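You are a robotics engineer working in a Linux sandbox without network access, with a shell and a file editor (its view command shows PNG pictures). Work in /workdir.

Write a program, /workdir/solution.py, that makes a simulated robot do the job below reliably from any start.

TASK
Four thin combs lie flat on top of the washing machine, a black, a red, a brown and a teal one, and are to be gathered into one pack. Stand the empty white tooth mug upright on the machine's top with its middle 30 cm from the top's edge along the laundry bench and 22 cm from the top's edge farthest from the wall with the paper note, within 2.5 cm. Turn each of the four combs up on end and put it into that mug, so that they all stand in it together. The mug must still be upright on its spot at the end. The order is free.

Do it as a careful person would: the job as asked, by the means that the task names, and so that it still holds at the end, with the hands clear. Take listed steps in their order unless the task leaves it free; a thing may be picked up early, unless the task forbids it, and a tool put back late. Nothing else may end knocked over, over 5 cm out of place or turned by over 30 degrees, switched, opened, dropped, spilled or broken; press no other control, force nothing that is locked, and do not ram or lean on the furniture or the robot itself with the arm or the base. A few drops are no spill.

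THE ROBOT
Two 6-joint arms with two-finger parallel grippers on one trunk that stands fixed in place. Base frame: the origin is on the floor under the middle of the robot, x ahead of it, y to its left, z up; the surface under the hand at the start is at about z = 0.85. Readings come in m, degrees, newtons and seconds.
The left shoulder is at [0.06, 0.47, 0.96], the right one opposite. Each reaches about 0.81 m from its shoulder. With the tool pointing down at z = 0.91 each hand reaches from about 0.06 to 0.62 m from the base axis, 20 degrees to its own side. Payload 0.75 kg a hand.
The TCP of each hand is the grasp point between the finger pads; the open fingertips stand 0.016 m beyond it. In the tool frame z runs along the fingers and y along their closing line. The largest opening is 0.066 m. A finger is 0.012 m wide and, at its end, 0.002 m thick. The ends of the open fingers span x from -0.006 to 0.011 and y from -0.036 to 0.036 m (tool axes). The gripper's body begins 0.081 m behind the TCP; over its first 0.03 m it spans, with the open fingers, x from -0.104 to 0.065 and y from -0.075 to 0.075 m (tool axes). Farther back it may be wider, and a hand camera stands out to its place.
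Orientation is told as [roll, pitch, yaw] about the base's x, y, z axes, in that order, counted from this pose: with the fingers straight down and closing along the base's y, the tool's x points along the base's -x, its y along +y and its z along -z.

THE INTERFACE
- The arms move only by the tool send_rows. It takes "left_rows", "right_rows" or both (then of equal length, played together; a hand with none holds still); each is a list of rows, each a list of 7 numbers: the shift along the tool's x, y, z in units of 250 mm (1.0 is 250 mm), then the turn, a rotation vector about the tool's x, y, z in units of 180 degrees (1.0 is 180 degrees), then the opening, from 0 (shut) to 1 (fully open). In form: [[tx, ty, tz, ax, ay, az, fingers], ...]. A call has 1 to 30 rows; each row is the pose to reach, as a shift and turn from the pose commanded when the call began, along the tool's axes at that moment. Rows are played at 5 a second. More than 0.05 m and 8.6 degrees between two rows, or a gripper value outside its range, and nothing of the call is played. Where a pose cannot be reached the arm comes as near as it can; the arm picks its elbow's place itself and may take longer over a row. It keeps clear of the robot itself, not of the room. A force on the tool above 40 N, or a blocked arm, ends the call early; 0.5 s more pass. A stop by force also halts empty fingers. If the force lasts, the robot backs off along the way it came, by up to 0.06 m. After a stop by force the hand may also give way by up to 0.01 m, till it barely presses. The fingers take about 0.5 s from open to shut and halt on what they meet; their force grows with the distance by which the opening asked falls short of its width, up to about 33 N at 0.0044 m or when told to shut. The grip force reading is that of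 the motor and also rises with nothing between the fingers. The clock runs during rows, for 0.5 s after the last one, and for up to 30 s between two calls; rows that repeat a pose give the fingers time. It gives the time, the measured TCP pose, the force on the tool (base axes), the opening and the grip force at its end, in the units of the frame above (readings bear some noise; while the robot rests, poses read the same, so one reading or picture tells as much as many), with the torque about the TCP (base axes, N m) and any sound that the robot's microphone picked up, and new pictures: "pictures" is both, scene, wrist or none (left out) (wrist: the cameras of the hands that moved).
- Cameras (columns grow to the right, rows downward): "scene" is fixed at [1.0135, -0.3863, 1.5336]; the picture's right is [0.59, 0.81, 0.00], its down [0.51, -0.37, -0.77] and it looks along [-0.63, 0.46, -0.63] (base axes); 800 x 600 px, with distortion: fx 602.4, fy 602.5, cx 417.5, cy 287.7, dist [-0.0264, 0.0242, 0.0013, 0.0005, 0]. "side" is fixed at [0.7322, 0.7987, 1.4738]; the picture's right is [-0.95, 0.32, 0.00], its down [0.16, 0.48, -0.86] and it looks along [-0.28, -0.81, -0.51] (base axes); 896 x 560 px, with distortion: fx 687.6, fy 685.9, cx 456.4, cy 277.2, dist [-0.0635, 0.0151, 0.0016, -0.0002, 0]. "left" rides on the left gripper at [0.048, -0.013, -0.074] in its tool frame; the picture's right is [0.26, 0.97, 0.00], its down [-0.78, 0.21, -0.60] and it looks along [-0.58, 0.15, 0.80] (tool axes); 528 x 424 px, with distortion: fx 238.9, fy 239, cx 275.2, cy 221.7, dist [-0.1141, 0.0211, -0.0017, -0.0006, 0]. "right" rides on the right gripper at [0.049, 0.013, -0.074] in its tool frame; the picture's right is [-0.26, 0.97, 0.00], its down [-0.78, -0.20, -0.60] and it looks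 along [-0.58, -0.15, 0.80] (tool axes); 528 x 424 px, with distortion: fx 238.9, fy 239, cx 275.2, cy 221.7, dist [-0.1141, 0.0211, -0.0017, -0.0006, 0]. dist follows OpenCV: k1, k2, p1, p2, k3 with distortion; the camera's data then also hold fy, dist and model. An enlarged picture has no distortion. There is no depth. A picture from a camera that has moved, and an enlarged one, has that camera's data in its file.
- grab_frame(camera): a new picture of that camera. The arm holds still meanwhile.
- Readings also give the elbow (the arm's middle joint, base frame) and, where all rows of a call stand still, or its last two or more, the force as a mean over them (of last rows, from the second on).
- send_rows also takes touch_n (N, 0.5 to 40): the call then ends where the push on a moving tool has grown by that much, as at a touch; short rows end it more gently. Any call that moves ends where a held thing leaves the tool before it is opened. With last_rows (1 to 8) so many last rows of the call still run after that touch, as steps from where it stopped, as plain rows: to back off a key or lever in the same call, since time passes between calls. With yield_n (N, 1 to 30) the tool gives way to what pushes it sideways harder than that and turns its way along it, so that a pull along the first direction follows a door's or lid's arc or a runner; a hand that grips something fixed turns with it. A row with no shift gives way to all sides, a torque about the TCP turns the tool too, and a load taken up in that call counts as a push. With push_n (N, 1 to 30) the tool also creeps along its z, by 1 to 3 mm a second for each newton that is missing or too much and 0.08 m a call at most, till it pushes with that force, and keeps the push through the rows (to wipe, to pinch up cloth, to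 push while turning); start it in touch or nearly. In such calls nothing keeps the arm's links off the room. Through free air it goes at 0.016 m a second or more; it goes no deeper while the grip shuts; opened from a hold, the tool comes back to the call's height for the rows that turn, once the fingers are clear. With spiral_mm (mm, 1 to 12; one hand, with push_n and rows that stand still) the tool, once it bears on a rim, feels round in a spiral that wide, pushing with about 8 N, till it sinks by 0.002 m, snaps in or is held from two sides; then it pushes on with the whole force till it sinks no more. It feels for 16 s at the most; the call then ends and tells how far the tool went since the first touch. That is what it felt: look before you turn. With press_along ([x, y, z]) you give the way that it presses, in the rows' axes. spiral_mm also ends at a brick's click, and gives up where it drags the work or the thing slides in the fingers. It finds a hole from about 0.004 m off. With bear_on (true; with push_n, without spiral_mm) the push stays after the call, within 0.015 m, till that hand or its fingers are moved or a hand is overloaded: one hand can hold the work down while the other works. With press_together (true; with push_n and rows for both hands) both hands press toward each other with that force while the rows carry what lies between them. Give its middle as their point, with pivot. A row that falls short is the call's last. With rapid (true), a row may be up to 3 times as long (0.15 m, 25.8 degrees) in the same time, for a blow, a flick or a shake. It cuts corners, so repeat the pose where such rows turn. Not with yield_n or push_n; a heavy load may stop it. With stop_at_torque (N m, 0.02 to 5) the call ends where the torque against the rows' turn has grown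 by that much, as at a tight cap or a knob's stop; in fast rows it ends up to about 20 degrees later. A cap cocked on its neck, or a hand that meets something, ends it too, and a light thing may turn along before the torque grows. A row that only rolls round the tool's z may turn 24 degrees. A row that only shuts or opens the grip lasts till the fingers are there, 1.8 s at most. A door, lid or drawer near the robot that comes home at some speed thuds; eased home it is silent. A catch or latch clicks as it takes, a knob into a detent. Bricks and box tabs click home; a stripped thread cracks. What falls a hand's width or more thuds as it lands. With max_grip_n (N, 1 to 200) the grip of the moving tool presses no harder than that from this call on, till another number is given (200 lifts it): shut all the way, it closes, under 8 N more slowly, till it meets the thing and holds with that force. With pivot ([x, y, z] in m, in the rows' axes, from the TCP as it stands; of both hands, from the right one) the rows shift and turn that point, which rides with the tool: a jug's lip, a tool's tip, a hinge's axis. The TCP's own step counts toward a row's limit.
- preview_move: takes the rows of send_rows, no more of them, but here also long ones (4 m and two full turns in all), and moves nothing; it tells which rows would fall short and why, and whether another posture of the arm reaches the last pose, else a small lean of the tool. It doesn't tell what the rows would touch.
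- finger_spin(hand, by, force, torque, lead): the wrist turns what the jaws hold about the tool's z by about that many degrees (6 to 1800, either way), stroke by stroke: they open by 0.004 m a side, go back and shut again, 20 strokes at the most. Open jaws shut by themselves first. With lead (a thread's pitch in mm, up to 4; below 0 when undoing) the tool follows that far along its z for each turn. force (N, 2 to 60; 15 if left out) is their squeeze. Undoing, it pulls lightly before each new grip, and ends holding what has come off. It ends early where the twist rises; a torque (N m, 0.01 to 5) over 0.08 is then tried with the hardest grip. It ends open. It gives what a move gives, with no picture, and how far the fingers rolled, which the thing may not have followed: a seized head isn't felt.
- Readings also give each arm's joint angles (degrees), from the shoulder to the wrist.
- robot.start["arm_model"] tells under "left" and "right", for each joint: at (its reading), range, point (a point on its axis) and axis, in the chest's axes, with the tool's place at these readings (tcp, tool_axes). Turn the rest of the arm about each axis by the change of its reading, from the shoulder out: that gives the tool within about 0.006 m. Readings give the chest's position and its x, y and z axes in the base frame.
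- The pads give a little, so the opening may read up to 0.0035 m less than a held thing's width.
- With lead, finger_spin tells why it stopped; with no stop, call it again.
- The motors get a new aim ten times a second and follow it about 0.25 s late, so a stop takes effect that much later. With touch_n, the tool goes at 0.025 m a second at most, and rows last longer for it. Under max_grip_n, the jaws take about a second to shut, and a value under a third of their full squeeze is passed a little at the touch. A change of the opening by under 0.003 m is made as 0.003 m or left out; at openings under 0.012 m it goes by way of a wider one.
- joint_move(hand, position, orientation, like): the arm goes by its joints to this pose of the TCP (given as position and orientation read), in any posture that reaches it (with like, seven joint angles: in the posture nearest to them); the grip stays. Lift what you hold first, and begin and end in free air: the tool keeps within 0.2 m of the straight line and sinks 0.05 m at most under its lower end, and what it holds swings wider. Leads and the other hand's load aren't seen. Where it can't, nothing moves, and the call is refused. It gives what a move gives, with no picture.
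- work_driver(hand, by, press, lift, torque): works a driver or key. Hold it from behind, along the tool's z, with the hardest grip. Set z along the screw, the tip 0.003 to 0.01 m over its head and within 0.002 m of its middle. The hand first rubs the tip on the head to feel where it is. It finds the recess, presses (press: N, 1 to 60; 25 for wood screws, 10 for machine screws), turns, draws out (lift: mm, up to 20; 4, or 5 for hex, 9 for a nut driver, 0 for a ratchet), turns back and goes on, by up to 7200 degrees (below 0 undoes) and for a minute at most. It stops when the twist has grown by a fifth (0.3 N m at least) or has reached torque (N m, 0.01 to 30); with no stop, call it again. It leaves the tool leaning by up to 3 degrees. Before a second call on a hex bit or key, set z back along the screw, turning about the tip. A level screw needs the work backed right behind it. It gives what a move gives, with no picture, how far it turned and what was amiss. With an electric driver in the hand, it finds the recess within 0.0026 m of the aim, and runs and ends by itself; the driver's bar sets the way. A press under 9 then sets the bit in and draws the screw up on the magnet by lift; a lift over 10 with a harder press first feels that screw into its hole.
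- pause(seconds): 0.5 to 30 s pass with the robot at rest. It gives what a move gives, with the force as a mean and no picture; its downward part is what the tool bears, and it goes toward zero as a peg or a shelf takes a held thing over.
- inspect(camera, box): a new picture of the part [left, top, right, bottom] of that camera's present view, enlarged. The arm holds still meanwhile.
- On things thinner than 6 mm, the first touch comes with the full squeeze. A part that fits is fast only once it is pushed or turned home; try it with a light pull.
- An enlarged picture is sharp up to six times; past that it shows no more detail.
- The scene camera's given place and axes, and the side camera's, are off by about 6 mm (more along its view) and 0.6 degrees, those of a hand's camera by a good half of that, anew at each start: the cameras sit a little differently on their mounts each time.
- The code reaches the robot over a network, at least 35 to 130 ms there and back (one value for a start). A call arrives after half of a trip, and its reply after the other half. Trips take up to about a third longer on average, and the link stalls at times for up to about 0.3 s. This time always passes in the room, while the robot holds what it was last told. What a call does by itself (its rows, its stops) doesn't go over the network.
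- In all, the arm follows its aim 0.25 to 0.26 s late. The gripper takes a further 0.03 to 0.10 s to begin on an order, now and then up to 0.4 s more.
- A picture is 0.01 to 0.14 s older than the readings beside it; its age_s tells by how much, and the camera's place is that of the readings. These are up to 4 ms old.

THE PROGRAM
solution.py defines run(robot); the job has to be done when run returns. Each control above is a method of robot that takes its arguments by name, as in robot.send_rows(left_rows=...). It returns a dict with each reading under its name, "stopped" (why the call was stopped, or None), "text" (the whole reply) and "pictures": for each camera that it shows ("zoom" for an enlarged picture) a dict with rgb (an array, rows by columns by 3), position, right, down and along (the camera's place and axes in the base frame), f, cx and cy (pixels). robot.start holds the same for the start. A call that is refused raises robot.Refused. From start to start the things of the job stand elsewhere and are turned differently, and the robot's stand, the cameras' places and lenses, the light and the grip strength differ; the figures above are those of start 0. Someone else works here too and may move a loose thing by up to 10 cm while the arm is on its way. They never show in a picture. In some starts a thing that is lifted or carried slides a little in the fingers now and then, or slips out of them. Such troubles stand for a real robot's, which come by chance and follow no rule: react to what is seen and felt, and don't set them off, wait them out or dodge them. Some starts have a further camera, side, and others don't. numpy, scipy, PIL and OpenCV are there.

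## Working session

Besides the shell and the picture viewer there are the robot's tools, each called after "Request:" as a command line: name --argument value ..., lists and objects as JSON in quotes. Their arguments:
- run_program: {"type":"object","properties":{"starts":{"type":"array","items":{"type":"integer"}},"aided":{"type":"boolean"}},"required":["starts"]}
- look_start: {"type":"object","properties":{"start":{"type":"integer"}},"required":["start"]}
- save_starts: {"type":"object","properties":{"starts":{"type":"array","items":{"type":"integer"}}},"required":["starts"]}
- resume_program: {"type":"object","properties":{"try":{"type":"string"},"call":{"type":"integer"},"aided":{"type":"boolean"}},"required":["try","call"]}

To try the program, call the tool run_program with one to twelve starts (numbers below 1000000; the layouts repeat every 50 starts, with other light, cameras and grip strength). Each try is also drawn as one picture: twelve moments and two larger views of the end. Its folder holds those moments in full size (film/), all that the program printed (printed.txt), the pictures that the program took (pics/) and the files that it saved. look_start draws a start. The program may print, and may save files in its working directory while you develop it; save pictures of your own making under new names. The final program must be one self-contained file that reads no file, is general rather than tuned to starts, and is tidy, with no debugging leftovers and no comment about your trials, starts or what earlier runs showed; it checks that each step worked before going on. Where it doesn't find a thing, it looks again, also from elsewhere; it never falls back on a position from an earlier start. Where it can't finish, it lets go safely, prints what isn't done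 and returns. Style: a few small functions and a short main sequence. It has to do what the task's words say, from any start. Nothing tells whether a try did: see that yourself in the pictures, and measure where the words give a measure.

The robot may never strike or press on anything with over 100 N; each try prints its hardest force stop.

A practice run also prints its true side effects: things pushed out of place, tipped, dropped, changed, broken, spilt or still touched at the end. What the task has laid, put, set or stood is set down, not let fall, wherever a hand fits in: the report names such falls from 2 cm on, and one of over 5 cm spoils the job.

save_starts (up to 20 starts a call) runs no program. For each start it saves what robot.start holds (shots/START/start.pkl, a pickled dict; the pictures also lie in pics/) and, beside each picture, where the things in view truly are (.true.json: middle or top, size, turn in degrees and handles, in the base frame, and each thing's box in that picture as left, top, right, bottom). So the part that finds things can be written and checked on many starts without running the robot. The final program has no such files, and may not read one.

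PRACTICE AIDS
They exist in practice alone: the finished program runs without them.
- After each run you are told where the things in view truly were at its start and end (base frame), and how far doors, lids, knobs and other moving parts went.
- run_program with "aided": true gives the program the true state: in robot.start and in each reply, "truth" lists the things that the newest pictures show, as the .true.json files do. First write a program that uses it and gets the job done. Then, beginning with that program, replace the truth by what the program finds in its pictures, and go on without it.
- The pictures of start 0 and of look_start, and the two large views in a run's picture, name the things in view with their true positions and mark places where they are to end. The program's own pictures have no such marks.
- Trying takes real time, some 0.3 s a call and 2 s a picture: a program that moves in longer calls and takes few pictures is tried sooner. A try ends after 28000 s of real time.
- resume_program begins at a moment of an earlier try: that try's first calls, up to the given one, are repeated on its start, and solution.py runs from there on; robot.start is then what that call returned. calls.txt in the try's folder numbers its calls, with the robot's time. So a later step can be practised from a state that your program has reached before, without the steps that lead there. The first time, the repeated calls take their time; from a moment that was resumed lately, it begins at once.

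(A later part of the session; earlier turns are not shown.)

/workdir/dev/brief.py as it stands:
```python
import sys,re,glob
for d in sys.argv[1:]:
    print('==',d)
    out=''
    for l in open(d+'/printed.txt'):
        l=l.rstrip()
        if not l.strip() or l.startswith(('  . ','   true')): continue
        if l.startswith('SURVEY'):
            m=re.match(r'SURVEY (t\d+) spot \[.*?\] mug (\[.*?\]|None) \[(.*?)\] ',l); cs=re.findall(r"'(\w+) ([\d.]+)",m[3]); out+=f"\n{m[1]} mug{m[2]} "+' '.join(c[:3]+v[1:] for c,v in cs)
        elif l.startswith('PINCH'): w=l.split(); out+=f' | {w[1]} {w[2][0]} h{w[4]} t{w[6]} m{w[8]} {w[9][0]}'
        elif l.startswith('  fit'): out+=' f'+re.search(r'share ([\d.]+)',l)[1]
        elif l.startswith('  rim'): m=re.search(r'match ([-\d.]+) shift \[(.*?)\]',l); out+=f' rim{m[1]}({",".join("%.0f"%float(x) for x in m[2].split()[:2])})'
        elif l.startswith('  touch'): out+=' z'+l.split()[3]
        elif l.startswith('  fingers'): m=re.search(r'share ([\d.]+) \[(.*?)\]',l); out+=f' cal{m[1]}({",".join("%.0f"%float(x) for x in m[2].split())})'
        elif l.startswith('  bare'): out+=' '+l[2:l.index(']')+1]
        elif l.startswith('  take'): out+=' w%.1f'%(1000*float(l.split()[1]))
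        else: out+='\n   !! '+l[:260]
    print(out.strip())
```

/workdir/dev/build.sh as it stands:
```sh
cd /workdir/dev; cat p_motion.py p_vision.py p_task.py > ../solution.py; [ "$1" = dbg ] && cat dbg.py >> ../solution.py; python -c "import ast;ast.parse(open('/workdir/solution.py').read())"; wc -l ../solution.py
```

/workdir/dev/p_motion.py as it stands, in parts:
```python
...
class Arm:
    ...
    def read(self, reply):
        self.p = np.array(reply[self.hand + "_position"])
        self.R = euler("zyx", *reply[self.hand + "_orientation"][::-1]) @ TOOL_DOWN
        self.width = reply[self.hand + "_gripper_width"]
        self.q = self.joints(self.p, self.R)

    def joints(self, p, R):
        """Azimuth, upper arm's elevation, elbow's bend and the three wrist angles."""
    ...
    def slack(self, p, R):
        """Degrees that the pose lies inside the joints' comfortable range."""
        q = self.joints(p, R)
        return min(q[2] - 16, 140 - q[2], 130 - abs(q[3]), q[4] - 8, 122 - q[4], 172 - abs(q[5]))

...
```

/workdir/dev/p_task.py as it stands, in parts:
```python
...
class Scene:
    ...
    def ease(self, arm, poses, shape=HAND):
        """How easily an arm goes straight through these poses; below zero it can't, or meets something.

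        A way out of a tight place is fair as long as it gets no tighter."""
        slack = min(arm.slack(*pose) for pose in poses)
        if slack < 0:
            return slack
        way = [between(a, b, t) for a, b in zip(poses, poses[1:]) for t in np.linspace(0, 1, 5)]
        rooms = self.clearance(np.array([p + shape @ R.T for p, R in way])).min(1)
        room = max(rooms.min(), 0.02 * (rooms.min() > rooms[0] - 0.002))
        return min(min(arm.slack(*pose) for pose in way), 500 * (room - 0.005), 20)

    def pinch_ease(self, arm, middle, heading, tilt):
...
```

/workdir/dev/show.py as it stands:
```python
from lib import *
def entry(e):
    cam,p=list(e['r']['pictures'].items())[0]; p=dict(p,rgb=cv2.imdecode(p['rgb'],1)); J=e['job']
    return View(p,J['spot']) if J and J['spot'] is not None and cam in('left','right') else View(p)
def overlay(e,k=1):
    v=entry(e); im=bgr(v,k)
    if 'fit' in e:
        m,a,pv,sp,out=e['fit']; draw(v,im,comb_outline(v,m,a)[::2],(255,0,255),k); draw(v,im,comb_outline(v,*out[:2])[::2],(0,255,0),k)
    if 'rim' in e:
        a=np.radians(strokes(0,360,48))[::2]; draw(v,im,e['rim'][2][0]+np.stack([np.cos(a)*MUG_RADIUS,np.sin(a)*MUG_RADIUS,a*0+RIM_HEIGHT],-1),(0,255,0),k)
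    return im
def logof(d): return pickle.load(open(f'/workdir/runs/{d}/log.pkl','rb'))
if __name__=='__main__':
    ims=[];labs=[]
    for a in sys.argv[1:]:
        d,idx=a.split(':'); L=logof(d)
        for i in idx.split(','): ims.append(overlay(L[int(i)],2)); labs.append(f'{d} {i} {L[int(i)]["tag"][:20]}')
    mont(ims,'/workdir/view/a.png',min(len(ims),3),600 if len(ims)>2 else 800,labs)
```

View /workdir/view/a.png

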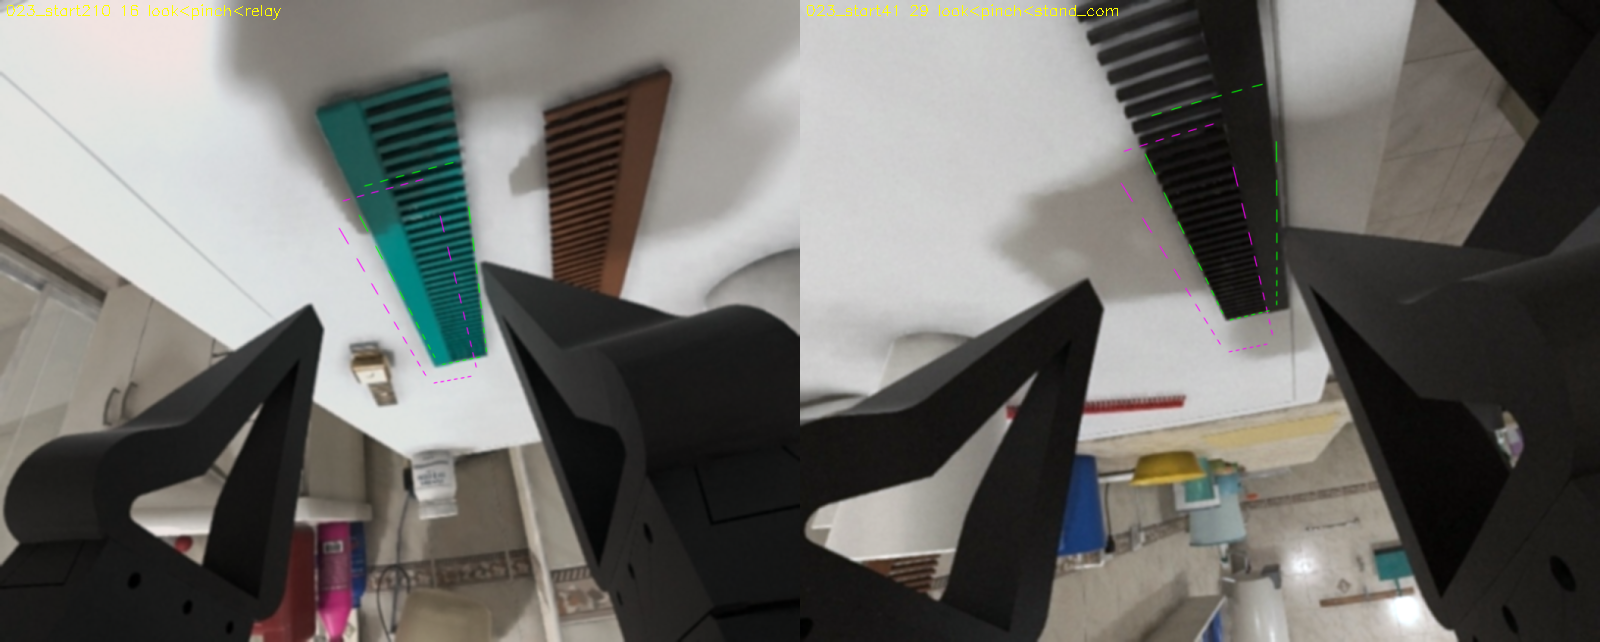

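```bash
cd /workdir/dev; python - <<'E'
s=open('p_task.py').read()
old='''        return min(min(arm.slack(*pose) for pose in way), 500 * (room - 0.005), 20)
'''
new='''        flip = abs(np.diff([arm.joints(*pose) for pose in way], axis=0)).max()
        return min(min(arm.slack(*pose) for pose in way), 150 - flip, 500 * (room - 0.005), 20)
'''
assert old in s
open('p_task.py','w').write(s.replace(old,new))
E
tail -32 ../runs/023_start45/printed.txt | cut -c1-190 | grep -v '^ *$'
```

```text
  . pinch<stand_comb l t544 [0.411 0.105 0.898] e [ 2.9 -1.4  1.7] [-0.3 -0.2  0.1] F [-9.3, 7.7, 2.2] w 0.0518 sl 39
  . touch_down<pinch<stand_comb l t545 [0.41  0.105 0.889] e [ 1.4 -1.3  1.1] [-0.1 -0.1  0.1] F [0.7, 1.0, 4.5] w 0.0518 sl 38
  touch pinch<stand_comb at +1.9 side [ 0.9 -0.3] z [15.1, 11.6, 9.2, 7.1, 3.9, 2.0, 2.0, 2.0, 1.9] Fz [11.1, 12.3, 9.3]
  take 0.0329 26.8
  . pinch<stand_comb l t554 [0.409 0.103 0.912] e [ 0.8 -1.6  0.9] [-0.  -0.   0.3] F [0.7, -0.3, -8.3] w 0.0329 sl 41
  . turn_up<stand_comb l t556 [0.408 0.105 1.071] e [-1.2  1.6  0.9] [ 0.  -0.  -0.1] F [1.9, -1.1, -8.1] w 0.0329 sl 47
  . swing<turn_up<stand_comb l t561 [0.413 0.103 1.11 ] e [ 0.   0.3 -1. ] [ 0.2 -0.1 -0.2] F [9.2, -13.1, 2.6] w 0.0329 sl 26
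  . swing<turn_up<stand_comb l t569 [0.413 0.101 1.11 ] e [ 0.4 -1.  -0.6] [ 0.3 -0.2 -0.1] F [-3.1, 4.8, -0.3] w 0.0329 sl 26
  fit turn_up<stand_comb share 0.93 shift [ 3.3 -1.4  1.9] rot [ 0.4  0.6 -0.3] pic 57
  . settle<stand_comb l t571 [0.488 0.053 1.109] e [-2.4 -1.3  0.4] [ 0.2 -0.5 -0.3] F [-11.9, 12.8, -5.0] w 0.0329 sl 27
  rim sight_mug<stand_comb match 0.45 shift [-1.5  1.5  0. ] pic 58
  . stand_comb l t573 [0.49  0.054 1.098] e [-0.9 -0.7 -0.3] [0. 0. 0.] F [-0.4, -1.3, 6.2] w 0.0329 sl 26
  . stand_comb l t574 [0.497 0.052 1.051] e [-0.3 -0.1 -0.3] [ 0.1 -0.2  0. ] F [0.3, -1.7, 5.8] w 0.0329 sl 23
  . stand_comb l t576 [0.504 0.048 1.004] e [-0.4  0.2  0.8] [-0.  -0.1 -0. ] F [-0.3, -1.2, 4.4] w 0.0329 sl 21
  . stand_comb l t579 [0.459 0.071 1.041] e [-0.3 -0.3 -2.4] [-0.3  0.   0.2] F [12.3, -13.2, -0.3] w 0.0458 sl 24
  rim sight_mug<note_foremost<stand_comb match 0.70 shift [3. 8. 0.] pic 60
Looking again, as the brown comb is not seen in the mug.
  . park<park l t581 [0.458 0.072 1.07 ] e [-0.9  1.  -0.1] [-0.1  0.3  0.3] F [2.1, -0.6, -8.2] w 0.0458 sl 28
  . swing<park<park l t588 [0.169 0.248 1.12 ] e [-1.2 -1.5  0.2] [ 0.2  0.  -0.4] F [5.9, -9.1, 6.5] w 0.0658 sl 35
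  . swing<hand_view<survey l t593 [0.326 0.211 1.139] e [-1.7 -0.2 -1.4] [ 0.1  0.1 -0.5] F [-9.7, 8.5, -11.6] w 0.0658 sl 26
  . swing<park<hand_view l t596 [0.169 0.249 1.12 ] e [-1.1 -1.3 -0.2] [-0.2 -0.1  0.1] F [5.4, -8.7, 7.7] w 0.0658 sl 35
  . swing<hand_view<survey r t598 [ 0.326 -0.11   1.139] e [-2.2 -0.6 -1. ] [-0.5  0.4 -0. ] F [-12.1, -17.2, -14.9] w 0.0658 sl 20
  . swing<park<hand_view r t601 [ 0.169 -0.247  1.118] e [-1.   2.9 -1.8] [ 0.2 -0.1  0.2] F [5.2, 7.9, 9.0] w 0.0658 sl 35
  . swing<look_into_mug<survey l t612 [0.493 0.061 1.112] e [-0.2  0.4  1.5] [-0.  -0.1  0. ] F [-10.4, 12.5, -3.7] w 0.0658 sl 25
  rim sight_mug<note_foremost<look_into_mug match 0.73 shift [-6.5 -4.5  0. ] pic 65
  . swing<park<park l t620 [0.17  0.251 1.12 ] e [-0.3  1.1 -0.3] [0.2 0.  0. ] F [6.5, -8.9, 6.3] w 0.0658 sl 35
SURVEY t620 spot [0.528 0.051] mug [-4. -6.] [] ['black', 'brown', 'red', 'teal'] pic 65
The four combs stand in the mug on its spot.
```

```bash
cd /workdir/dev; python show.py 023_start45:58,59,60,65
```

```text
(no output)
```

View /workdir/view/a.png

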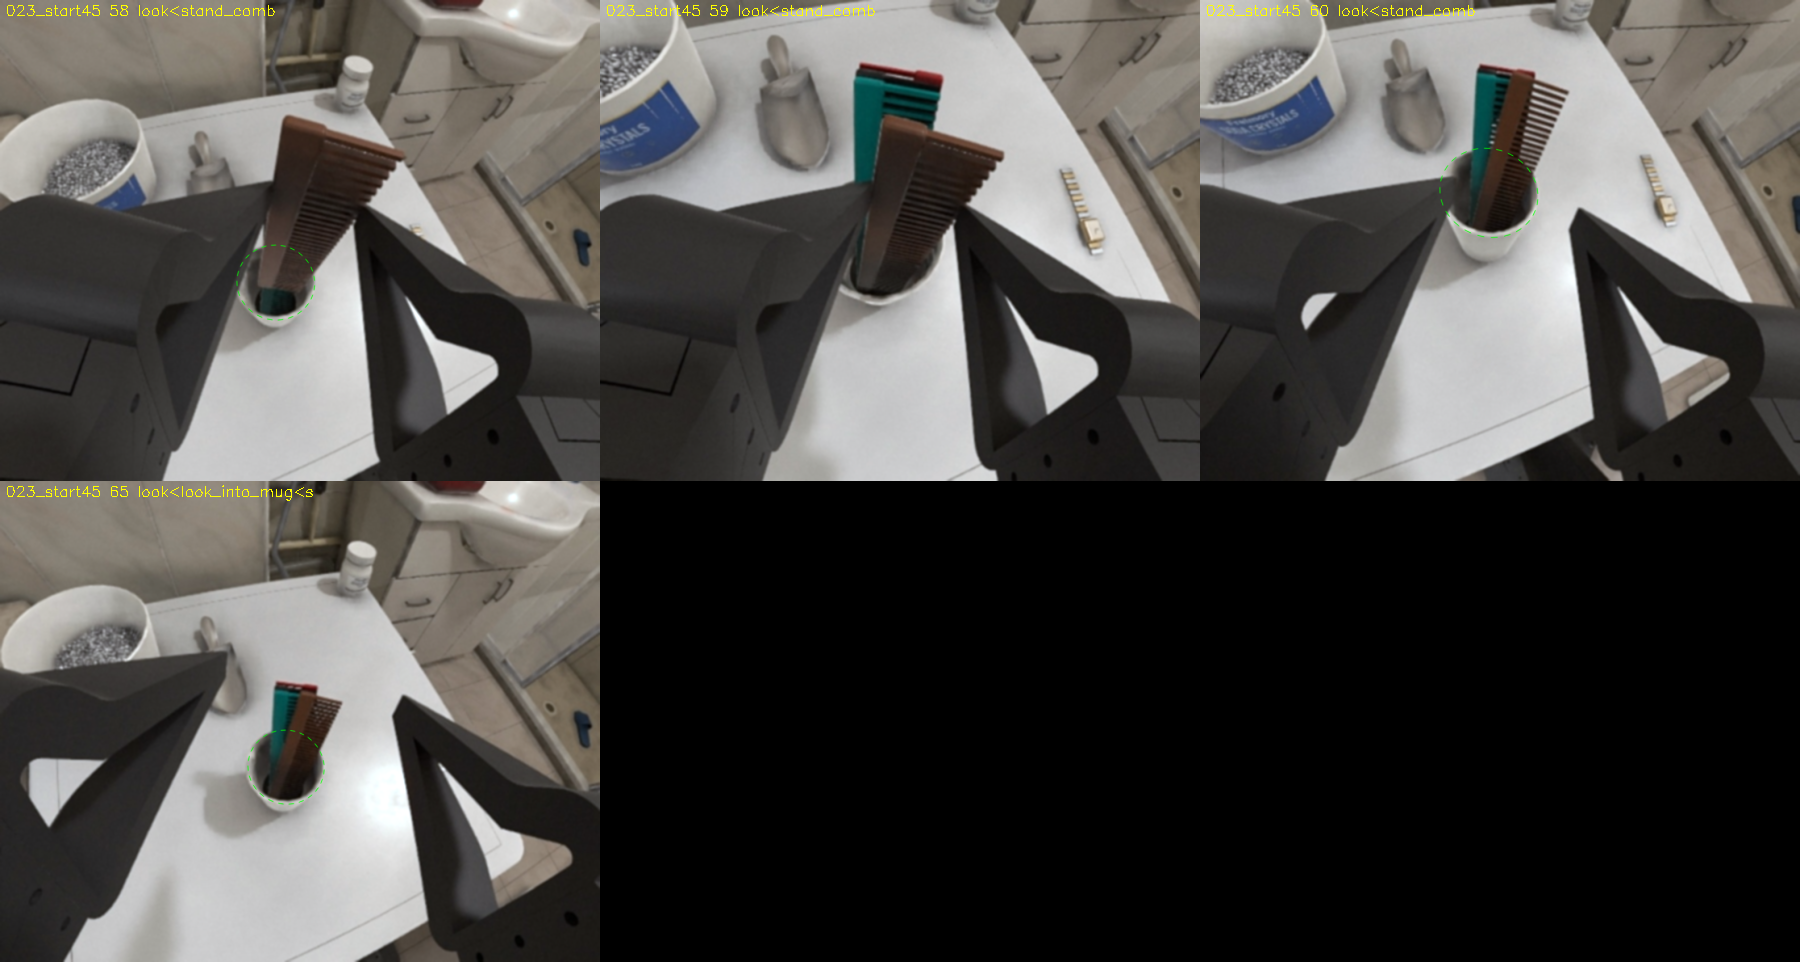

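View /workdir/runs/023_start45/film.png

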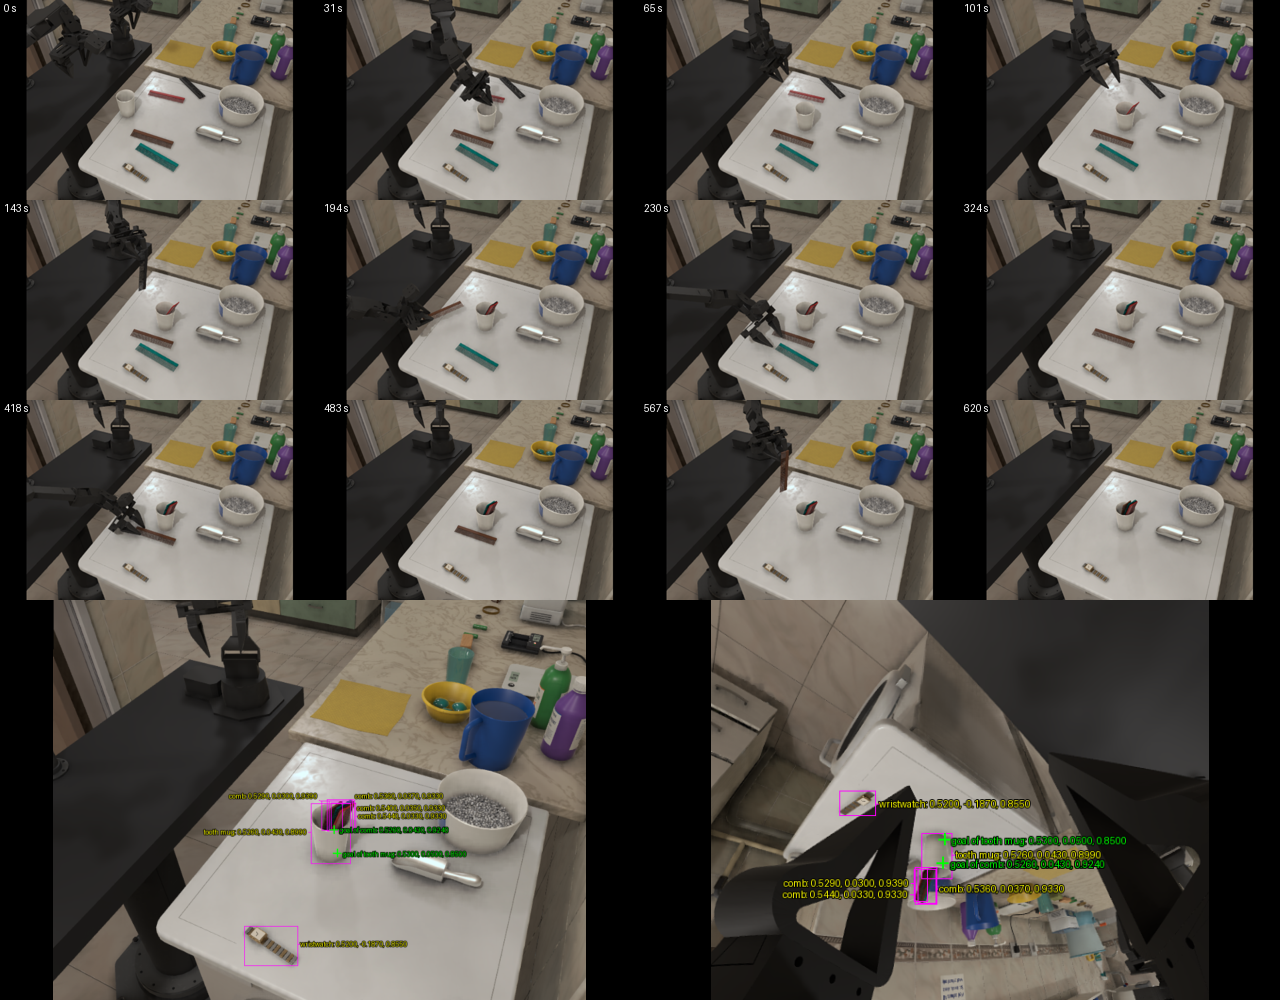

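```bash
cd /workdir/dev; cat t_plan2.py | head -60; time python t_plan2.py 3 | tail -25
```

```text
from t_plan import *
from multiprocessing import Pool
def one(a):
    seed,s=a; t=time.time(); J=job_for(s); rng=np.random.default_rng(seed*50+s) if seed else None
    if seed: J.mug=J.spot+np.r_[rng.uniform(-0.01,0.01,2),0]
    seen=[]; ok,out=play(J,rng,seen)
    sweep=[]
    for filled,p,r in seen:
        if r is None:
            J.filled=filled; q,R=pinch_pose(p.comb.middle+LIFT*UP,euler('z',p.heading),p.tilt); m,ax=held_pose(p.tilt); sh=m+COMB_BODY*[1.1,1.4,1]@ax.T
            top=p.arm.above(q,R); rooms=[np.min(J.clearance(q+t*(top-q)+sh@R.T)) for t in np.linspace(0,1,12)]
            sl=min(p.arm.slack(*upright_pose(held_pose(p.tilt),J.mug+h*UP,J.heading,l)) for h,l in ((OVER_RIM,0),(OVER_FLOOR,LEAN)))
            sweep.append((min(rooms),rooms[0],sl,p.tilt))
    return seed,s,ok,out,sum(r is not None for _,_,r in seen),sweep,time.time()-t
if __name__=='__main__':
    cv2.setNumThreads(1)
    R=Pool(2).map(one,[(seed,s) for seed in range(int(sys.argv[1])) for s in range(50)],5)
    for seed,s,ok,out,n,sw,t in R:
        if not ok or n>3: print(seed,s,out)
    sw=np.array([x for r in R for x in r[5]])
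    print('ok',sum(r[2] for r in R),'of',len(R),'relays',np.bincount([r[4] for r in R]),'high',sum('^' in r[3] for r in R),'time',np.percentile([r[6] for r in R],[50,100]).round(1))
    print('rooms mm',np.round(1000*np.percentile(sw[:,0],[0,1,2,5,10])),'tighter<12mm',((sw[:,0]<0.012)&(sw[:,0]<sw[:,1]-0.003)).sum(),'slack',np.percentile(sw[:,2],[0,1,5,10,50]).round(),'tilts',np.unique(sw[:,3],return_counts=True))
ok 150 of 150 relays [  3  25 119   3] high 17 time [4.4 7.2]
rooms mm [ 6. 15. 17. 29. 47.] tighter<12mm 0 slack [ 7. 11. 14. 18. 23.] tilts (array([15., 20., 25., 30., 35.]), array([  9,  10, 120, 371,  90]))
real	5m24.272s
user	10m42.859s
sys	0m0.456s
```

```bash
cd /workdir; sh dev/build.sh dbg
```

```text
956 ../solution.py
```

Request:
run_program --starts '[1000,1052,1105,1156,1208,1259,1311,1362,1414,1465,1517,1568]'

```text
start 1000: the program ran to its end; ended at 382 s after 244 calls; force stops 0; side effects: none; picture: runs/024_start1000/film.png
truly, at the start (base frame, m): tooth mug middle [0.392, 0.061, 0.899], turned 72.0 degrees; washing machine top top [0.6, 0.16, 0.85], turned -90.0 degrees; comb middle [0.465, -0.12, 0.852], turned 0.0 degrees; comb middle [0.444, -0.06, 0.852], turned 179.0 degrees; comb middle [0.478, 0.181, 0.852], turned -23.0 degrees; comb middle [0.484, 0.268, 0.852], turned 178.0 degrees
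truly, at the end (base frame, m): tooth mug middle [0.482, 0.047, 0.899], turned 63.0 degrees; washing machine top top [0.6, 0.16, 0.85], turned -90.0 degrees; comb middle [0.492, 0.041, 0.934], turned -29.0 degrees; comb middle [0.488, 0.044, 0.934], turned 151.0 degrees; comb middle [0.501, 0.037, 0.934], turned 151.0 degrees; comb middle [0.497, 0.039, 0.934], turned -29.0 degrees; wristwatch middle [0.498, -0.187, 0.855], turned 170.0 degrees; cleaning cloth middle [0.337, 0.558, 0.851], its own corners [[0.221, 0.667, 0.851], [0.227, 0.449, 0.851], [0.447, 0.454, 0.851], [0.441, 0.672, 0.851]], 100% lying open
truly, parts that move: washing machine soap drawer slides from 0 (shut) to 200 (open) mm: 0 at the start, 0 to 0 on the way, 0 at the end

start 1052: the program ran to its end; ended at 336 s after 212 calls; force stops 0; side effects: none; picture: runs/024_start1052/film.png
truly, at the start (base frame, m): tooth mug middle [0.398, 0.005, 0.899], turned -35.0 degrees; washing machine top top [0.65, 0.11, 0.85], turned -90.0 degrees; comb middle [0.451, -0.164, 0.852], turned 177.0 degrees; comb middle [0.449, -0.097, 0.852], turned 169.0 degrees; comb middle [0.472, 0.148, 0.852], turned 175.0 degrees; comb middle [0.494, 0.228, 0.852], turned -167.0 degrees; wristwatch middle [0.452, -0.237, 0.855], turned 170.0 degrees
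truly, at the end (base frame, m): tooth mug middle [0.538, -0.006, 0.899], turned -19.0 degrees; washing machine top top [0.65, 0.11, 0.85], turned -90.0 degrees; comb middle [0.55, 0.001, 0.932], turned 27.0 degrees; comb middle [0.554, 0.003, 0.932], turned 27.0 degrees; comb middle [0.463, 0.115, 0.852], turned 143.0 degrees; comb middle [0.444, -0.235, 0.861], turned 87.0 degrees; wristwatch middle [0.452, -0.237, 0.855], turned 170.0 degrees; washing machine program dial middle [0.606, -0.249, 0.748], turned to -0.0 degrees (shut 0.0, open 315.0); washing machine soap drawer middle [0.427, -0.158, 0.742], slid to 0.0 (shut 0.0, open 0.2); washing machine power button middle [0.759, -0.241, 0.732], slid to -0.0 (shut 0.0, open 0.002); cream jar lid middle [0.85, -0.258, 0.927], turned -90.0 degrees; cream jar middle [0.85, -0.258, 0.89], turned -90.0 degrees; cleaning cloth middle [0.387, 0.508, 0.851], its own corners [[0.271, 0.617, 0.851], [0.277, 0.399, 0.851], [0.497, 0.404, 0.851], [0.491, 0.622, 0.851]], 100% lying open
truly, parts that move: washing machine program dial turns from 0 (shut) to 315 (open) degrees: -0 at the start, -0 to -0 on the way, -0 at the end; washing machine soap drawer slides from 0 (shut) to 200 (open) mm: 0 at the start, 0 to 0 on the way, 0 at the end; washing machine power button slides from 0 (shut) to 2 (open) mm: -0 at the start, -0 to -0 on the way, -0 at the end

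start 1105: the program ran to its end; ended at 533 s after 350 calls; force stops 0; side effects: none; picture: runs/024_start1105/film.png
truly, at the start (base frame, m): tooth mug middle [0.404, 0.0, 0.899], turned -90.0 degrees; washing machine top top [0.6, 0.11, 0.85], turned -90.0 degrees; comb middle [0.488, -0.174, 0.852], turned -3.0 degrees; comb middle [0.47, -0.087, 0.852], turned 7.0 degrees; comb middle [0.418, 0.141, 0.852], turned 170.0 degrees; comb middle [0.438, 0.254, 0.852], turned 5.0 degrees; wristwatch middle [0.497, -0.237, 0.855], turned 170.0 degrees; washing machine soap drawer middle [0.377, -0.158, 0.742], slid to 0.0 (shut 0.0, open 0.2)
truly, at the end (base frame, m): tooth mug middle [0.481, 0.002, 0.899], turned -80.0 degrees; washing machine top top [0.6, 0.11, 0.85], turned -90.0 degrees; comb middle [0.491, 0.008, 0.934], turned -147.0 degrees; comb middle [0.486, 0.006, 0.934], turned -147.0 degrees; comb middle [0.494, 0.012, 0.934], turned -147.0 degrees; comb middle [0.498, 0.014, 0.934], turned 33.0 degrees; cleaning cloth middle [0.337, 0.508, 0.851], its own corners [[0.221, 0.617, 0.851], [0.227, 0.399, 0.851], [0.447, 0.404, 0.851], [0.441, 0.622, 0.851]], 100% lying open; wristwatch middle [0.497, -0.237, 0.855], turned 170.0 degrees; washing machine soap drawer middle [0.377, -0.158, 0.742], slid to 0.0 (shut 0.0, open 0.2)
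truly, parts that move: washing machine soap drawer slides from 0 (shut) to 200 (open) mm: 0 at the start, 0 to 0 on the way, 0 at the end

start 1156: the program ran to its end; ended at 366 s after 240 calls; force stops 0; side effects: none; picture: runs/024_start1156/film.png
truly, at the start (base frame, m): tooth mug middle [0.436, -0.003, 0.899], turned 134.0 degrees; washing machine top top [0.65, 0.11, 0.85], turned -90.0 degrees; comb middle [0.503, -0.17, 0.852], turned 0.0 degrees; comb middle [0.532, -0.108, 0.852], turned -178.0 degrees; comb middle [0.497, 0.145, 0.852], turned -12.0 degrees; comb middle [0.508, 0.241, 0.852], turned -172.0 degrees; wristwatch middle [0.536, -0.237, 0.855], turned 170.0 degrees; cleaning cloth middle [0.387, 0.508, 0.851], its own corners [[0.271, 0.617, 0.851], [0.277, 0.399, 0.851], [0.497, 0.404, 0.851], [0.491, 0.622, 0.851]], 100% lying open
truly, at the end (base frame, m): tooth mug middle [0.533, 0.0, 0.899], turned 132.0 degrees; washing machine top top [0.65, 0.11, 0.85], turned -90.0 degrees; comb middle [0.551, 0.012, 0.933], turned -151.0 degrees; comb middle [0.547, 0.009, 0.933], turned 29.0 degrees; comb middle [0.543, 0.007, 0.933], turned 29.0 degrees; comb middle [0.542, 0.003, 0.939], turned -156.0 degrees; cleaning cloth middle [0.387, 0.508, 0.851], its own corners [[0.271, 0.617, 0.851], [0.277, 0.399, 0.851], [0.497, 0.404, 0.851], [0.491, 0.622, 0.851]], 100% lying open; wristwatch middle [0.536, -0.237, 0.855], turned 170.0 degrees

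start 1208: the program ran to its end; ended at 423 s after 267 calls; force stops 0; side effects: none; picture: runs/024_start1208/film.png
truly, at the start (base frame, m): tooth mug middle [0.382, 0.012, 0.899], turned -150.0 degrees; washing machine top top [0.65, 0.11, 0.85], turned -90.0 degrees; comb middle [0.402, -0.17, 0.852], turned 0.0 degrees; comb middle [0.432, -0.1, 0.852], turned 177.0 degrees; comb middle [0.451, 0.147, 0.852], turned 1.0 degrees; comb middle [0.52, 0.262, 0.852], turned 157.0 degrees; wristwatch middle [0.435, -0.237, 0.855], turned 170.0 degrees
truly, at the end (base frame, m): tooth mug middle [0.537, -0.001, 0.899], turned -150.0 degrees; washing machine top top [0.65, 0.11, 0.85], turned -90.0 degrees; comb middle [0.556, 0.008, 0.934], turned -152.0 degrees; comb middle [0.552, 0.006, 0.934], turned 28.0 degrees; comb middle [0.548, 0.004, 0.934], turned 28.0 degrees; comb middle [0.544, 0.002, 0.934], turned -152.0 degrees; wristwatch middle [0.435, -0.237, 0.855], turned 170.0 degrees; cleaning cloth middle [0.387, 0.508, 0.851], its own corners [[0.271, 0.617, 0.851], [0.277, 0.399, 0.851], [0.497, 0.404, 0.851], [0.491, 0.622, 0.851]], 100% lying open
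truly, parts that move: washing machine soap drawer slides from 0 (shut) to 200 (open) mm: 0 at the start, 0 to 0 on the way, 0 at the end

start 1259: the program ran to its end; ended at 403 s after 259 calls; force stops 0; side effects: none; picture: runs/024_start1259/film.png
truly, at the start (base frame, m): tooth mug middle [0.458, -0.002, 0.899], turned 138.0 degrees; washing machine top top [0.65, 0.11, 0.85], turned -90.0 degrees; comb middle [0.491, -0.17, 0.852], turned 0.0 degrees; comb middle [0.453, -0.101, 0.852], turned 9.0 degrees; comb middle [0.536, 0.119, 0.852], turned 160.0 degrees; comb middle [0.546, 0.227, 0.852], turned -12.0 degrees; wristwatch middle [0.524, -0.237, 0.855], turned 170.0 degrees; cleaning cloth middle [0.387, 0.508, 0.851], its own corners [[0.271, 0.617, 0.851], [0.277, 0.399, 0.851], [0.497, 0.404, 0.851], [0.491, 0.622, 0.851]], 100% lying open
truly, at the end (base frame, m): tooth mug middle [0.536, -0.003, 0.899], turned 140.0 degrees; washing machine top top [0.65, 0.11, 0.85], turned -90.0 degrees; comb middle [0.557, 0.007, 0.934], turned -152.0 degrees; comb middle [0.552, 0.006, 0.934], turned -152.0 degrees; comb middle [0.543, 0.002, 0.934], turned -152.0 degrees; comb middle [0.546, 0.007, 0.934], turned 28.0 degrees; cleaning cloth middle [0.387, 0.508, 0.851], its own corners [[0.271, 0.617, 0.851], [0.277, 0.399, 0.851], [0.497, 0.404, 0.851], [0.491, 0.622, 0.851]], 100% lying open; wristwatch middle [0.524, -0.237, 0.855], turned 170.0 degrees

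start 1311: the program ran to its end; ended at 422 s after 276 calls; force stops 0; side effects: none; picture: runs/024_start1311/film.png
truly, at the start (base frame, m): tooth mug middle [0.408, -0.014, 0.899], turned 114.0 degrees; washing machine top top [0.7, 0.11, 0.85], turned -90.0 degrees; comb middle [0.572, -0.168, 0.852], turned -167.0 degrees; comb middle [0.452, -0.1, 0.852], turned 0.0 degrees; comb middle [0.452, 0.15, 0.852], turned 0.0 degrees; comb middle [0.505, 0.262, 0.852], turned -162.0 degrees; wristwatch middle [0.485, -0.237, 0.855], turned 170.0 degrees; washing machine soap drawer middle [0.477, -0.158, 0.742], slid to 0.0 (shut 0.0, open 0.2)
truly, at the end (base frame, m): tooth mug middle [0.596, 0.0, 0.899], turned 102.0 degrees; washing machine top top [0.7, 0.11, 0.85], turned -90.0 degrees; comb middle [0.612, 0.006, 0.934], turned 26.0 degrees; comb middle [0.616, 0.008, 0.934], turned -154.0 degrees; comb middle [0.603, 0.003, 0.934], turned 26.0 degrees; comb middle [0.608, 0.005, 0.934], turned -154.0 degrees; wristwatch middle [0.485, -0.237, 0.855], turned 170.0 degrees
truly, parts that move: washing machine soap drawer slides from 0 (shut) to 200 (open) mm: 0 at the start, 0 to 0 on the way, 0 at the end; washing machine program dial turns from 0 (shut) to 315 (open) degrees: -0 at the start, -0 to -0 on the way, -0 at the end

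start 1362: the program ran to its end; ended at 412 s after 269 calls; force stops 0; side effects: none; picture: runs/024_start1362/film.png
truly, at the start (base frame, m): tooth mug middle [0.347, -0.016, 0.899], turned -136.0 degrees; washing machine top top [0.65, 0.11, 0.85], turned -90.0 degrees; comb middle [0.45, -0.199, 0.852], turned 0.0 degrees; comb middle [0.45, -0.129, 0.852], turned 0.0 degrees; comb middle [0.428, 0.152, 0.852], turned -176.0 degrees; comb middle [0.448, 0.273, 0.852], turned 170.0 degrees; wristwatch middle [0.483, -0.266, 0.855], turned 170.0 degrees; washing machine soap drawer middle [0.427, -0.158, 0.742], slid to 0.0 (shut 0.0, open 0.2)
truly, at the end (base frame, m): tooth mug middle [0.537, -0.001, 0.899], turned -135.0 degrees; washing machine top top [0.65, 0.11, 0.85], turned -90.0 degrees; comb middle [0.546, -0.007, 0.933], turned -30.0 degrees; comb middle [0.544, -0.008, 0.941], turned -34.0 degrees; comb middle [0.554, -0.013, 0.933], turned -31.0 degrees; comb middle [0.55, -0.009, 0.933], turned -31.0 degrees; wristwatch middle [0.483, -0.266, 0.855], turned 170.0 degrees; cleaning cloth middle [0.387, 0.508, 0.851], its own corners [[0.271, 0.617, 0.851], [0.277, 0.399, 0.851], [0.497, 0.404, 0.851], [0.491, 0.622, 0.851]], 100% lying open
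truly, parts that move: washing machine soap drawer slides from 0 (shut) to 200 (open) mm: 0 at the start, 0 to 0 on the way, 0 at the end

start 1414: the program ran to its end; ended at 371 s after 244 calls; force stops 0; side effects: none; picture: runs/024_start1414/film.png
truly, at the start (base frame, m): tooth mug middle [0.34, 0.017, 0.899], turned -90.0 degrees; washing machine top top [0.6, 0.16, 0.85], turned -90.0 degrees; comb middle [0.4, -0.153, 0.852], turned 0.0 degrees; comb middle [0.415, -0.077, 0.852], turned 18.0 degrees; comb middle [0.377, 0.149, 0.852], turned 2.0 degrees; comb middle [0.414, 0.291, 0.852], turned 46.0 degrees; wristwatch middle [0.433, -0.22, 0.855], turned 170.0 degrees; washing machine soap drawer middle [0.377, -0.108, 0.742], slid to 0.0 (shut 0.0, open 0.2)
truly, at the end (base frame, m): tooth mug middle [0.486, 0.049, 0.899], turned -94.0 degrees; washing machine top top [0.6, 0.16, 0.85], turned -90.0 degrees; comb middle [0.496, 0.043, 0.934], turned -28.0 degrees; comb middle [0.492, 0.046, 0.934], turned -25.0 degrees; comb middle [0.504, 0.038, 0.934], turned 152.0 degrees; comb middle [0.5, 0.04, 0.934], turned 152.0 degrees; wristwatch middle [0.433, -0.22, 0.855], turned 170.0 degrees; cleaning cloth middle [0.337, 0.558, 0.851], its own corners [[0.221, 0.667, 0.851], [0.227, 0.449, 0.851], [0.447, 0.454, 0.851], [0.441, 0.672, 0.851]], 100% lying open
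truly, parts that move: washing machine soap drawer slides from 0 (shut) to 200 (open) mm: 0 at the start, 0 to 0 on the way, 0 at the end; washing machine program dial turns from 0 (shut) to 315 (open) degrees: -0 at the start, -0 to -0 on the way, -0 at the end

start 1465: the program ran to its end; ended at 393 s after 250 calls; force stops 0; side effects: none; picture: runs/024_start1465/film.png
truly, at the start (base frame, m): tooth mug middle [0.454, -0.066, 0.899], turned -171.0 degrees; washing machine top top [0.7, 0.06, 0.85], turned -90.0 degrees; comb middle [0.5, -0.251, 0.852], turned 0.0 degrees; comb middle [0.512, -0.173, 0.852], turned -13.0 degrees; comb middle [0.497, 0.096, 0.852], turned -27.0 degrees; comb middle [0.58, 0.19, 0.852], turned -2.0 degrees; wristwatch middle [0.533, -0.318, 0.855], turned 170.0 degrees
truly, at the end (base frame, m): tooth mug middle [0.581, -0.05, 0.899], turned -154.0 degrees; washing machine top top [0.7, 0.06, 0.85], turned -90.0 degrees; comb middle [0.597, -0.044, 0.934], turned -156.0 degrees; comb middle [0.601, -0.042, 0.934], turned -156.0 degrees; comb middle [0.592, -0.046, 0.934], turned 24.0 degrees; comb middle [0.588, -0.046, 0.934], turned 27.0 degrees; cleaning cloth middle [0.437, 0.458, 0.851], its own corners [[0.321, 0.567, 0.851], [0.327, 0.349, 0.851], [0.547, 0.354, 0.851], [0.541, 0.572, 0.851]], 100% lying open; wristwatch middle [0.533, -0.318, 0.855], turned 170.0 degrees

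start 1517: the program ran to its end; ended at 377 s after 243 calls; force stops 0; side effects: none; picture: runs/024_start1517/film.png
truly, at the start (base frame, m): tooth mug middle [0.402, -0.044, 0.899], turned 42.0 degrees; washing machine top top [0.65, 0.06, 0.85], turned -90.0 degrees; comb middle [0.408, -0.22, 0.852], turned 0.0 degrees; comb middle [0.408, -0.15, 0.852], turned 0.0 degrees; comb middle [0.408, 0.1, 0.852], turned 0.0 degrees; comb middle [0.534, 0.172, 0.852], turned 81.0 degrees; wristwatch middle [0.441, -0.287, 0.855], turned 170.0 degrees
truly, at the end (base frame, m): tooth mug middle [0.54, -0.049, 0.899], turned 49.0 degrees; washing machine top top [0.65, 0.06, 0.85], turned -90.0 degrees; comb middle [0.559, -0.041, 0.934], turned -159.0 degrees; comb middle [0.555, -0.042, 0.934], turned -159.0 degrees; comb middle [0.55, -0.044, 0.934], turned 21.0 degrees; comb middle [0.543, -0.038, 0.935], turned -137.0 degrees; wristwatch middle [0.441, -0.287, 0.855], turned 170.0 degrees; cleaning cloth middle [0.387, 0.458, 0.851], its own corners [[0.271, 0.567, 0.851], [0.277, 0.349, 0.851], [0.497, 0.354, 0.851], [0.491, 0.572, 0.851]], 100% lying open
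truly, parts that move: washing machine soap drawer slides from 0 (shut) to 200 (open) mm: 0 at the start, 0 to 0 on the way, 0 at the end

start 1568: the program ran to its end; ended at 375 s after 234 calls; force stops 0; side effects: none; picture: runs/024_start1568/film.png
truly, at the start (base frame, m): tooth mug middle [0.404, 0.023, 0.899], turned -109.0 degrees; washing machine top top [0.65, 0.16, 0.85], turned -90.0 degrees; comb middle [0.45, -0.157, 0.852], turned 0.0 degrees; comb middle [0.377, -0.078, 0.852], turned -166.0 degrees; comb middle [0.46, 0.159, 0.852], turned 175.0 degrees; comb middle [0.455, 0.263, 0.852], turned -27.0 degrees; wristwatch middle [0.483, -0.224, 0.855], turned 170.0 degrees
truly, at the end (base frame, m): tooth mug middle [0.538, 0.049, 0.899], turned -114.0 degrees; washing machine top top [0.65, 0.16, 0.85], turned -90.0 degrees; comb middle [0.543, 0.042, 0.937], turned -37.0 degrees; comb middle [0.548, 0.044, 0.934], turned 155.0 degrees; comb middle [0.556, 0.04, 0.934], turned -25.0 degrees; comb middle [0.552, 0.041, 0.934], turned 155.0 degrees; wristwatch middle [0.483, -0.224, 0.855], turned 170.0 degrees
truly, parts that move: washing machine soap drawer slides from 0 (shut) to 200 (open) mm: 0 at the start, 0 to 0 on the way, 0 at the end
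```

```bash
cd /workdir/dev; python brief.py ../runs/024_start1052 | cut -c1-330; for d in ../runs/024_start*; do [ $d != ../runs/024_start1052 ] && python brief.py $d | grep -B1 '!! [LSN]\|^==' | grep -v '^--\|four combs' | cut -c1-230; done
```

```text
== ../runs/024_start1052
t6 mug[-133.    7.] tea.97 bla.89 red.93 bro.96 cal0.86(3,1,-8) rim0.83(-2,14) cal0.79(3,1,-7) rim0.57(-5,-1) w5.5 z+7.3
t46 mug[ 6. -3.] bla.89 bro.95 red.91 tea.97 cal0.98(4,1,-7) rim0.77(-10,20) | brown r h351 t30 m30 d f1.00 f1.00 z+1.7 w32.8 f0.90 rim0.72(1,-1) rim0.76(2,-5)
t119 mug[ 7. -5.] red.91 bla.84 tea.97 | teal r h357 t30 m30 d f1.00 f0.99 z+1.8 w32.8 f0.95 rim0.74(1,-1) rim0.82(2,-4)
t174 mug[ 8. -5.] red.91 bla.84 | red l h354 t25 m20 r cal0.70(3,1,-4) f1.00 cal0.60(2,1,-3) f1.00 z+4.1 w33.0
   !!   STOPPED time_s: 200.9 | left_position: [0.4225, 0.1426, 0.903] | left_orientation: [-2.4, -25.6, -43.6] | left_ft_force: [-0.7, 0.6, 1.1] | left_ft_torque: [0.24, 0.4, 0.0] | left_gripper_width: 0.0 | left_finger_force: 24.7 | left_joint angles: [40.5, 16.4,
   !! Looking again, as the left arm did not get there: stopped in row 10 (left hand): the held thing left the tool; the commanded pose is now the measured one.
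t210 mug[ 8. -5.] bla.84 red.96 | black l h12 t25 m20 r cal0.88(3,0,-4) f1.00 cal0.92(3,1,-3) f1.00 z+3.5 w32.8 z+1.2
t260 mug[ 8. -5.] bla.98 red.96 | black r h90 t30 m30 d f1.00 f0.91 z+1.7 w32.8 f0.88 rim0.52(0,-2)
   !! Looking again, as row 1 steps farther than a row can; nothing moved.
   !! Looking again, as row 1 steps farther than a row can; nothing moved.
   !!   SOUND ['heard: thud']
t315 mug[ 8. -5.] bla.76 red.96 | black r h87 t30 m30 d
   !! Looking again, as row 5 steps farther than a row can; nothing moved.
t325 mug[ 8. -5.] bla.76 red.96 | black r h87 t30 m20 d f1.00
   !! Looking again, as the black comb is not where it was seen.
   !! Looking again, as row 1 steps farther than a row can; nothing moved.
   !! Looking again, as row 1 steps farther than a row can; nothing moved.
   !! Looking again, as row 1 steps farther than a row can; nothing moved.
   !! Looking again, as row 1 steps farther than a row can; nothing moved.
   !! Looking again, as row 1 steps farther than a row can; nothing moved.
   !! Looking again, as row 1 steps farther than a row can; nothing moved.
   !! Looking again, as row 1 steps farther than a row can; nothing moved.
   !! Looking again, as row 1 steps farther than a row can; nothing moved.
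   !! Looking again, as row 1 steps farther than a row can; nothing moved.
   !! Looking again, as row 1 steps farther than a row can; nothing moved.
   !! Looking again, as row 1 steps farther than a row can; nothing moved.
   !! Not done: the black comb is not in the mug; the red comb is not in the mug
== ../runs/024_start1000
t161 mug[ 1. -4.] bro.98 tea.99 | teal r h0 t25 m20 r cal0.89(2,0,-3) f1.00 cal0.84(1,0,-3) f0.59
   !! Looking again, as the teal comb is not where it was seen.
== ../runs/024_start1105
   !!   STOPPED time_s: 78.7 | left_position: [0.169, 0.2519, 1.1194] | left_orientation: [0.2, -15.6, -60.4] | left_ft_force: [0.8, -2.6, 2.8] | left_ft_torque: [0.19, 0.1, 0.01] | left_gripper_width: 0.066 | left_finger_force: 0
   !! Looking again, as the right arm did not get there: stopped in row 5 (right hand): the held thing left the tool; the commanded pose is now the measured one.
t84 mug[-1.  1.] bla.97 bro.94 tea.98 red.97 | brown r h6 t35 m21 d f1.00 f0.62
   !! Looking again, as the brown comb is not where it was seen.
   !!   STOPPED time_s: 334.5 | left_position: [0.1688, 0.2541, 1.1208] | left_orientation: [0.3, -15.2, -60.0] | left_ft_force: [0.6, -1.5, -0.4] | left_ft_torque: [0.01, -0.03, -0.01] | left_gripper_width: 0.066 | left_finger_fo
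   !! Looking again, as the right arm did not get there: stopped in row 5 (right hand): the held thing left the tool; the commanded pose is now the measured one.
   !!   STOPPED time_s: 470.9 | left_position: [0.1685, 0.2544, 1.1213] | left_orientation: [0.3, -15.4, -59.9] | left_ft_force: [0.5, 0.1, 0.5] | left_ft_torque: [-0.01, 0.0, -0.05] | left_gripper_width: 0.066 | left_finger_force
   !! Looking again, as the right arm did not get there: stopped in row 4 (right hand): the held thing left the tool; the commanded pose is now the measured one.
== ../runs/024_start1156
== ../runs/024_start1208
   !!   STOPPED time_s: 135.6 | left_position: [0.1696, 0.2524, 1.1206] | left_orientation: [0.3, -15.8, -60.3] | left_ft_force: [0.2, -0.5, 0.1] | left_ft_torque: [0.0, 0.01, 0.0] | left_gripper_width: 0.0659 | left_finger_force:
   !! Looking again, as the right arm did not get there: stopped in row 6 (right hand): the held thing left the tool; the commanded pose is now the measured one.
t194 mug[5. 0.] bla.81 red.97 | black l h339 t25 m20 r cal0.58(-6,-0,15) f0.97 bare [ 3. 20.] cal0.56(-6,-0,16) f1.00 bare [ 4. 20.]
   !! Looking again, as there is no room for a finger beside the black comb.
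== ../runs/024_start1259
t165 mug[ 5. -2.] red.96 bla.91 | black l h348 t25 m20 r cal0.92(-2,0,-2) f1.00 cal0.51(-10,6,15) f0.54
   !! Looking again, as the black comb is not where it was seen.
== ../runs/024_start1311
t164 mug[12.  0.] bla.90 red.97 | black l h18 t25 m20 r cal1.00(1,-3,1) f0.99 f0.54
   !! Looking again, as the black comb is not where it was seen.
   !!   STOPPED time_s: 258.0 | left_position: [0.171, 0.2528, 1.1187] | left_orientation: [0.5, -15.2, -59.7] | left_ft_force: [1.3, -0.8, 2.5] | left_ft_torque: [0.06, 0.09, -0.02] | left_gripper_width: 0.0658 | left_finger_forc
   !! Looking again, as the right arm did not get there: stopped in row 5 (right hand): the held thing left the tool; the commanded pose is now the measured one.
== ../runs/024_start1362
t6 mug[-184.  -14.] bla.77 bro.97 tea.98 red.94 cal0.84(-6,3,1) rim1.02(-3,10) cal0.77(-6,3,1) rim0.80(10,-10)
   !! Looking again, as the left fingers shut to 0 mm.
t231 mug[6. 1.] bro.97 tea.99 | teal l h270 t30 m30 d f1.00 f0.93 z+3.9
   !! Looking again, as the left fingers shut to 0 mm.
== ../runs/024_start1414
t256 mug[5. 0.] bro.96 | brown r h18 t25 m20 r cal1.00(-0,1,4) f1.00 f0.86
   !! Looking again, as the brown comb is not where it was seen.
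== ../runs/024_start1465
t6 mug[-128.  -15.] tea.00 red.98 bla.90 bro.98 cal0.77(2,0,-4) rim0.81(-16,-3) cal0.93(2,0,-4) rim0.28(16,-10)
   !! Looking again, as the mug is not where it was seen.
== ../runs/024_start1517
t39 mug[ 5. -2.] bro.96 bla.91 tea.98 red.95 rim0.85(-8,18) | brown r h0 t30 m29 d f1.00 f0.73
   !! Looking again, as the brown comb is not where it was seen.
== ../runs/024_start1568
```

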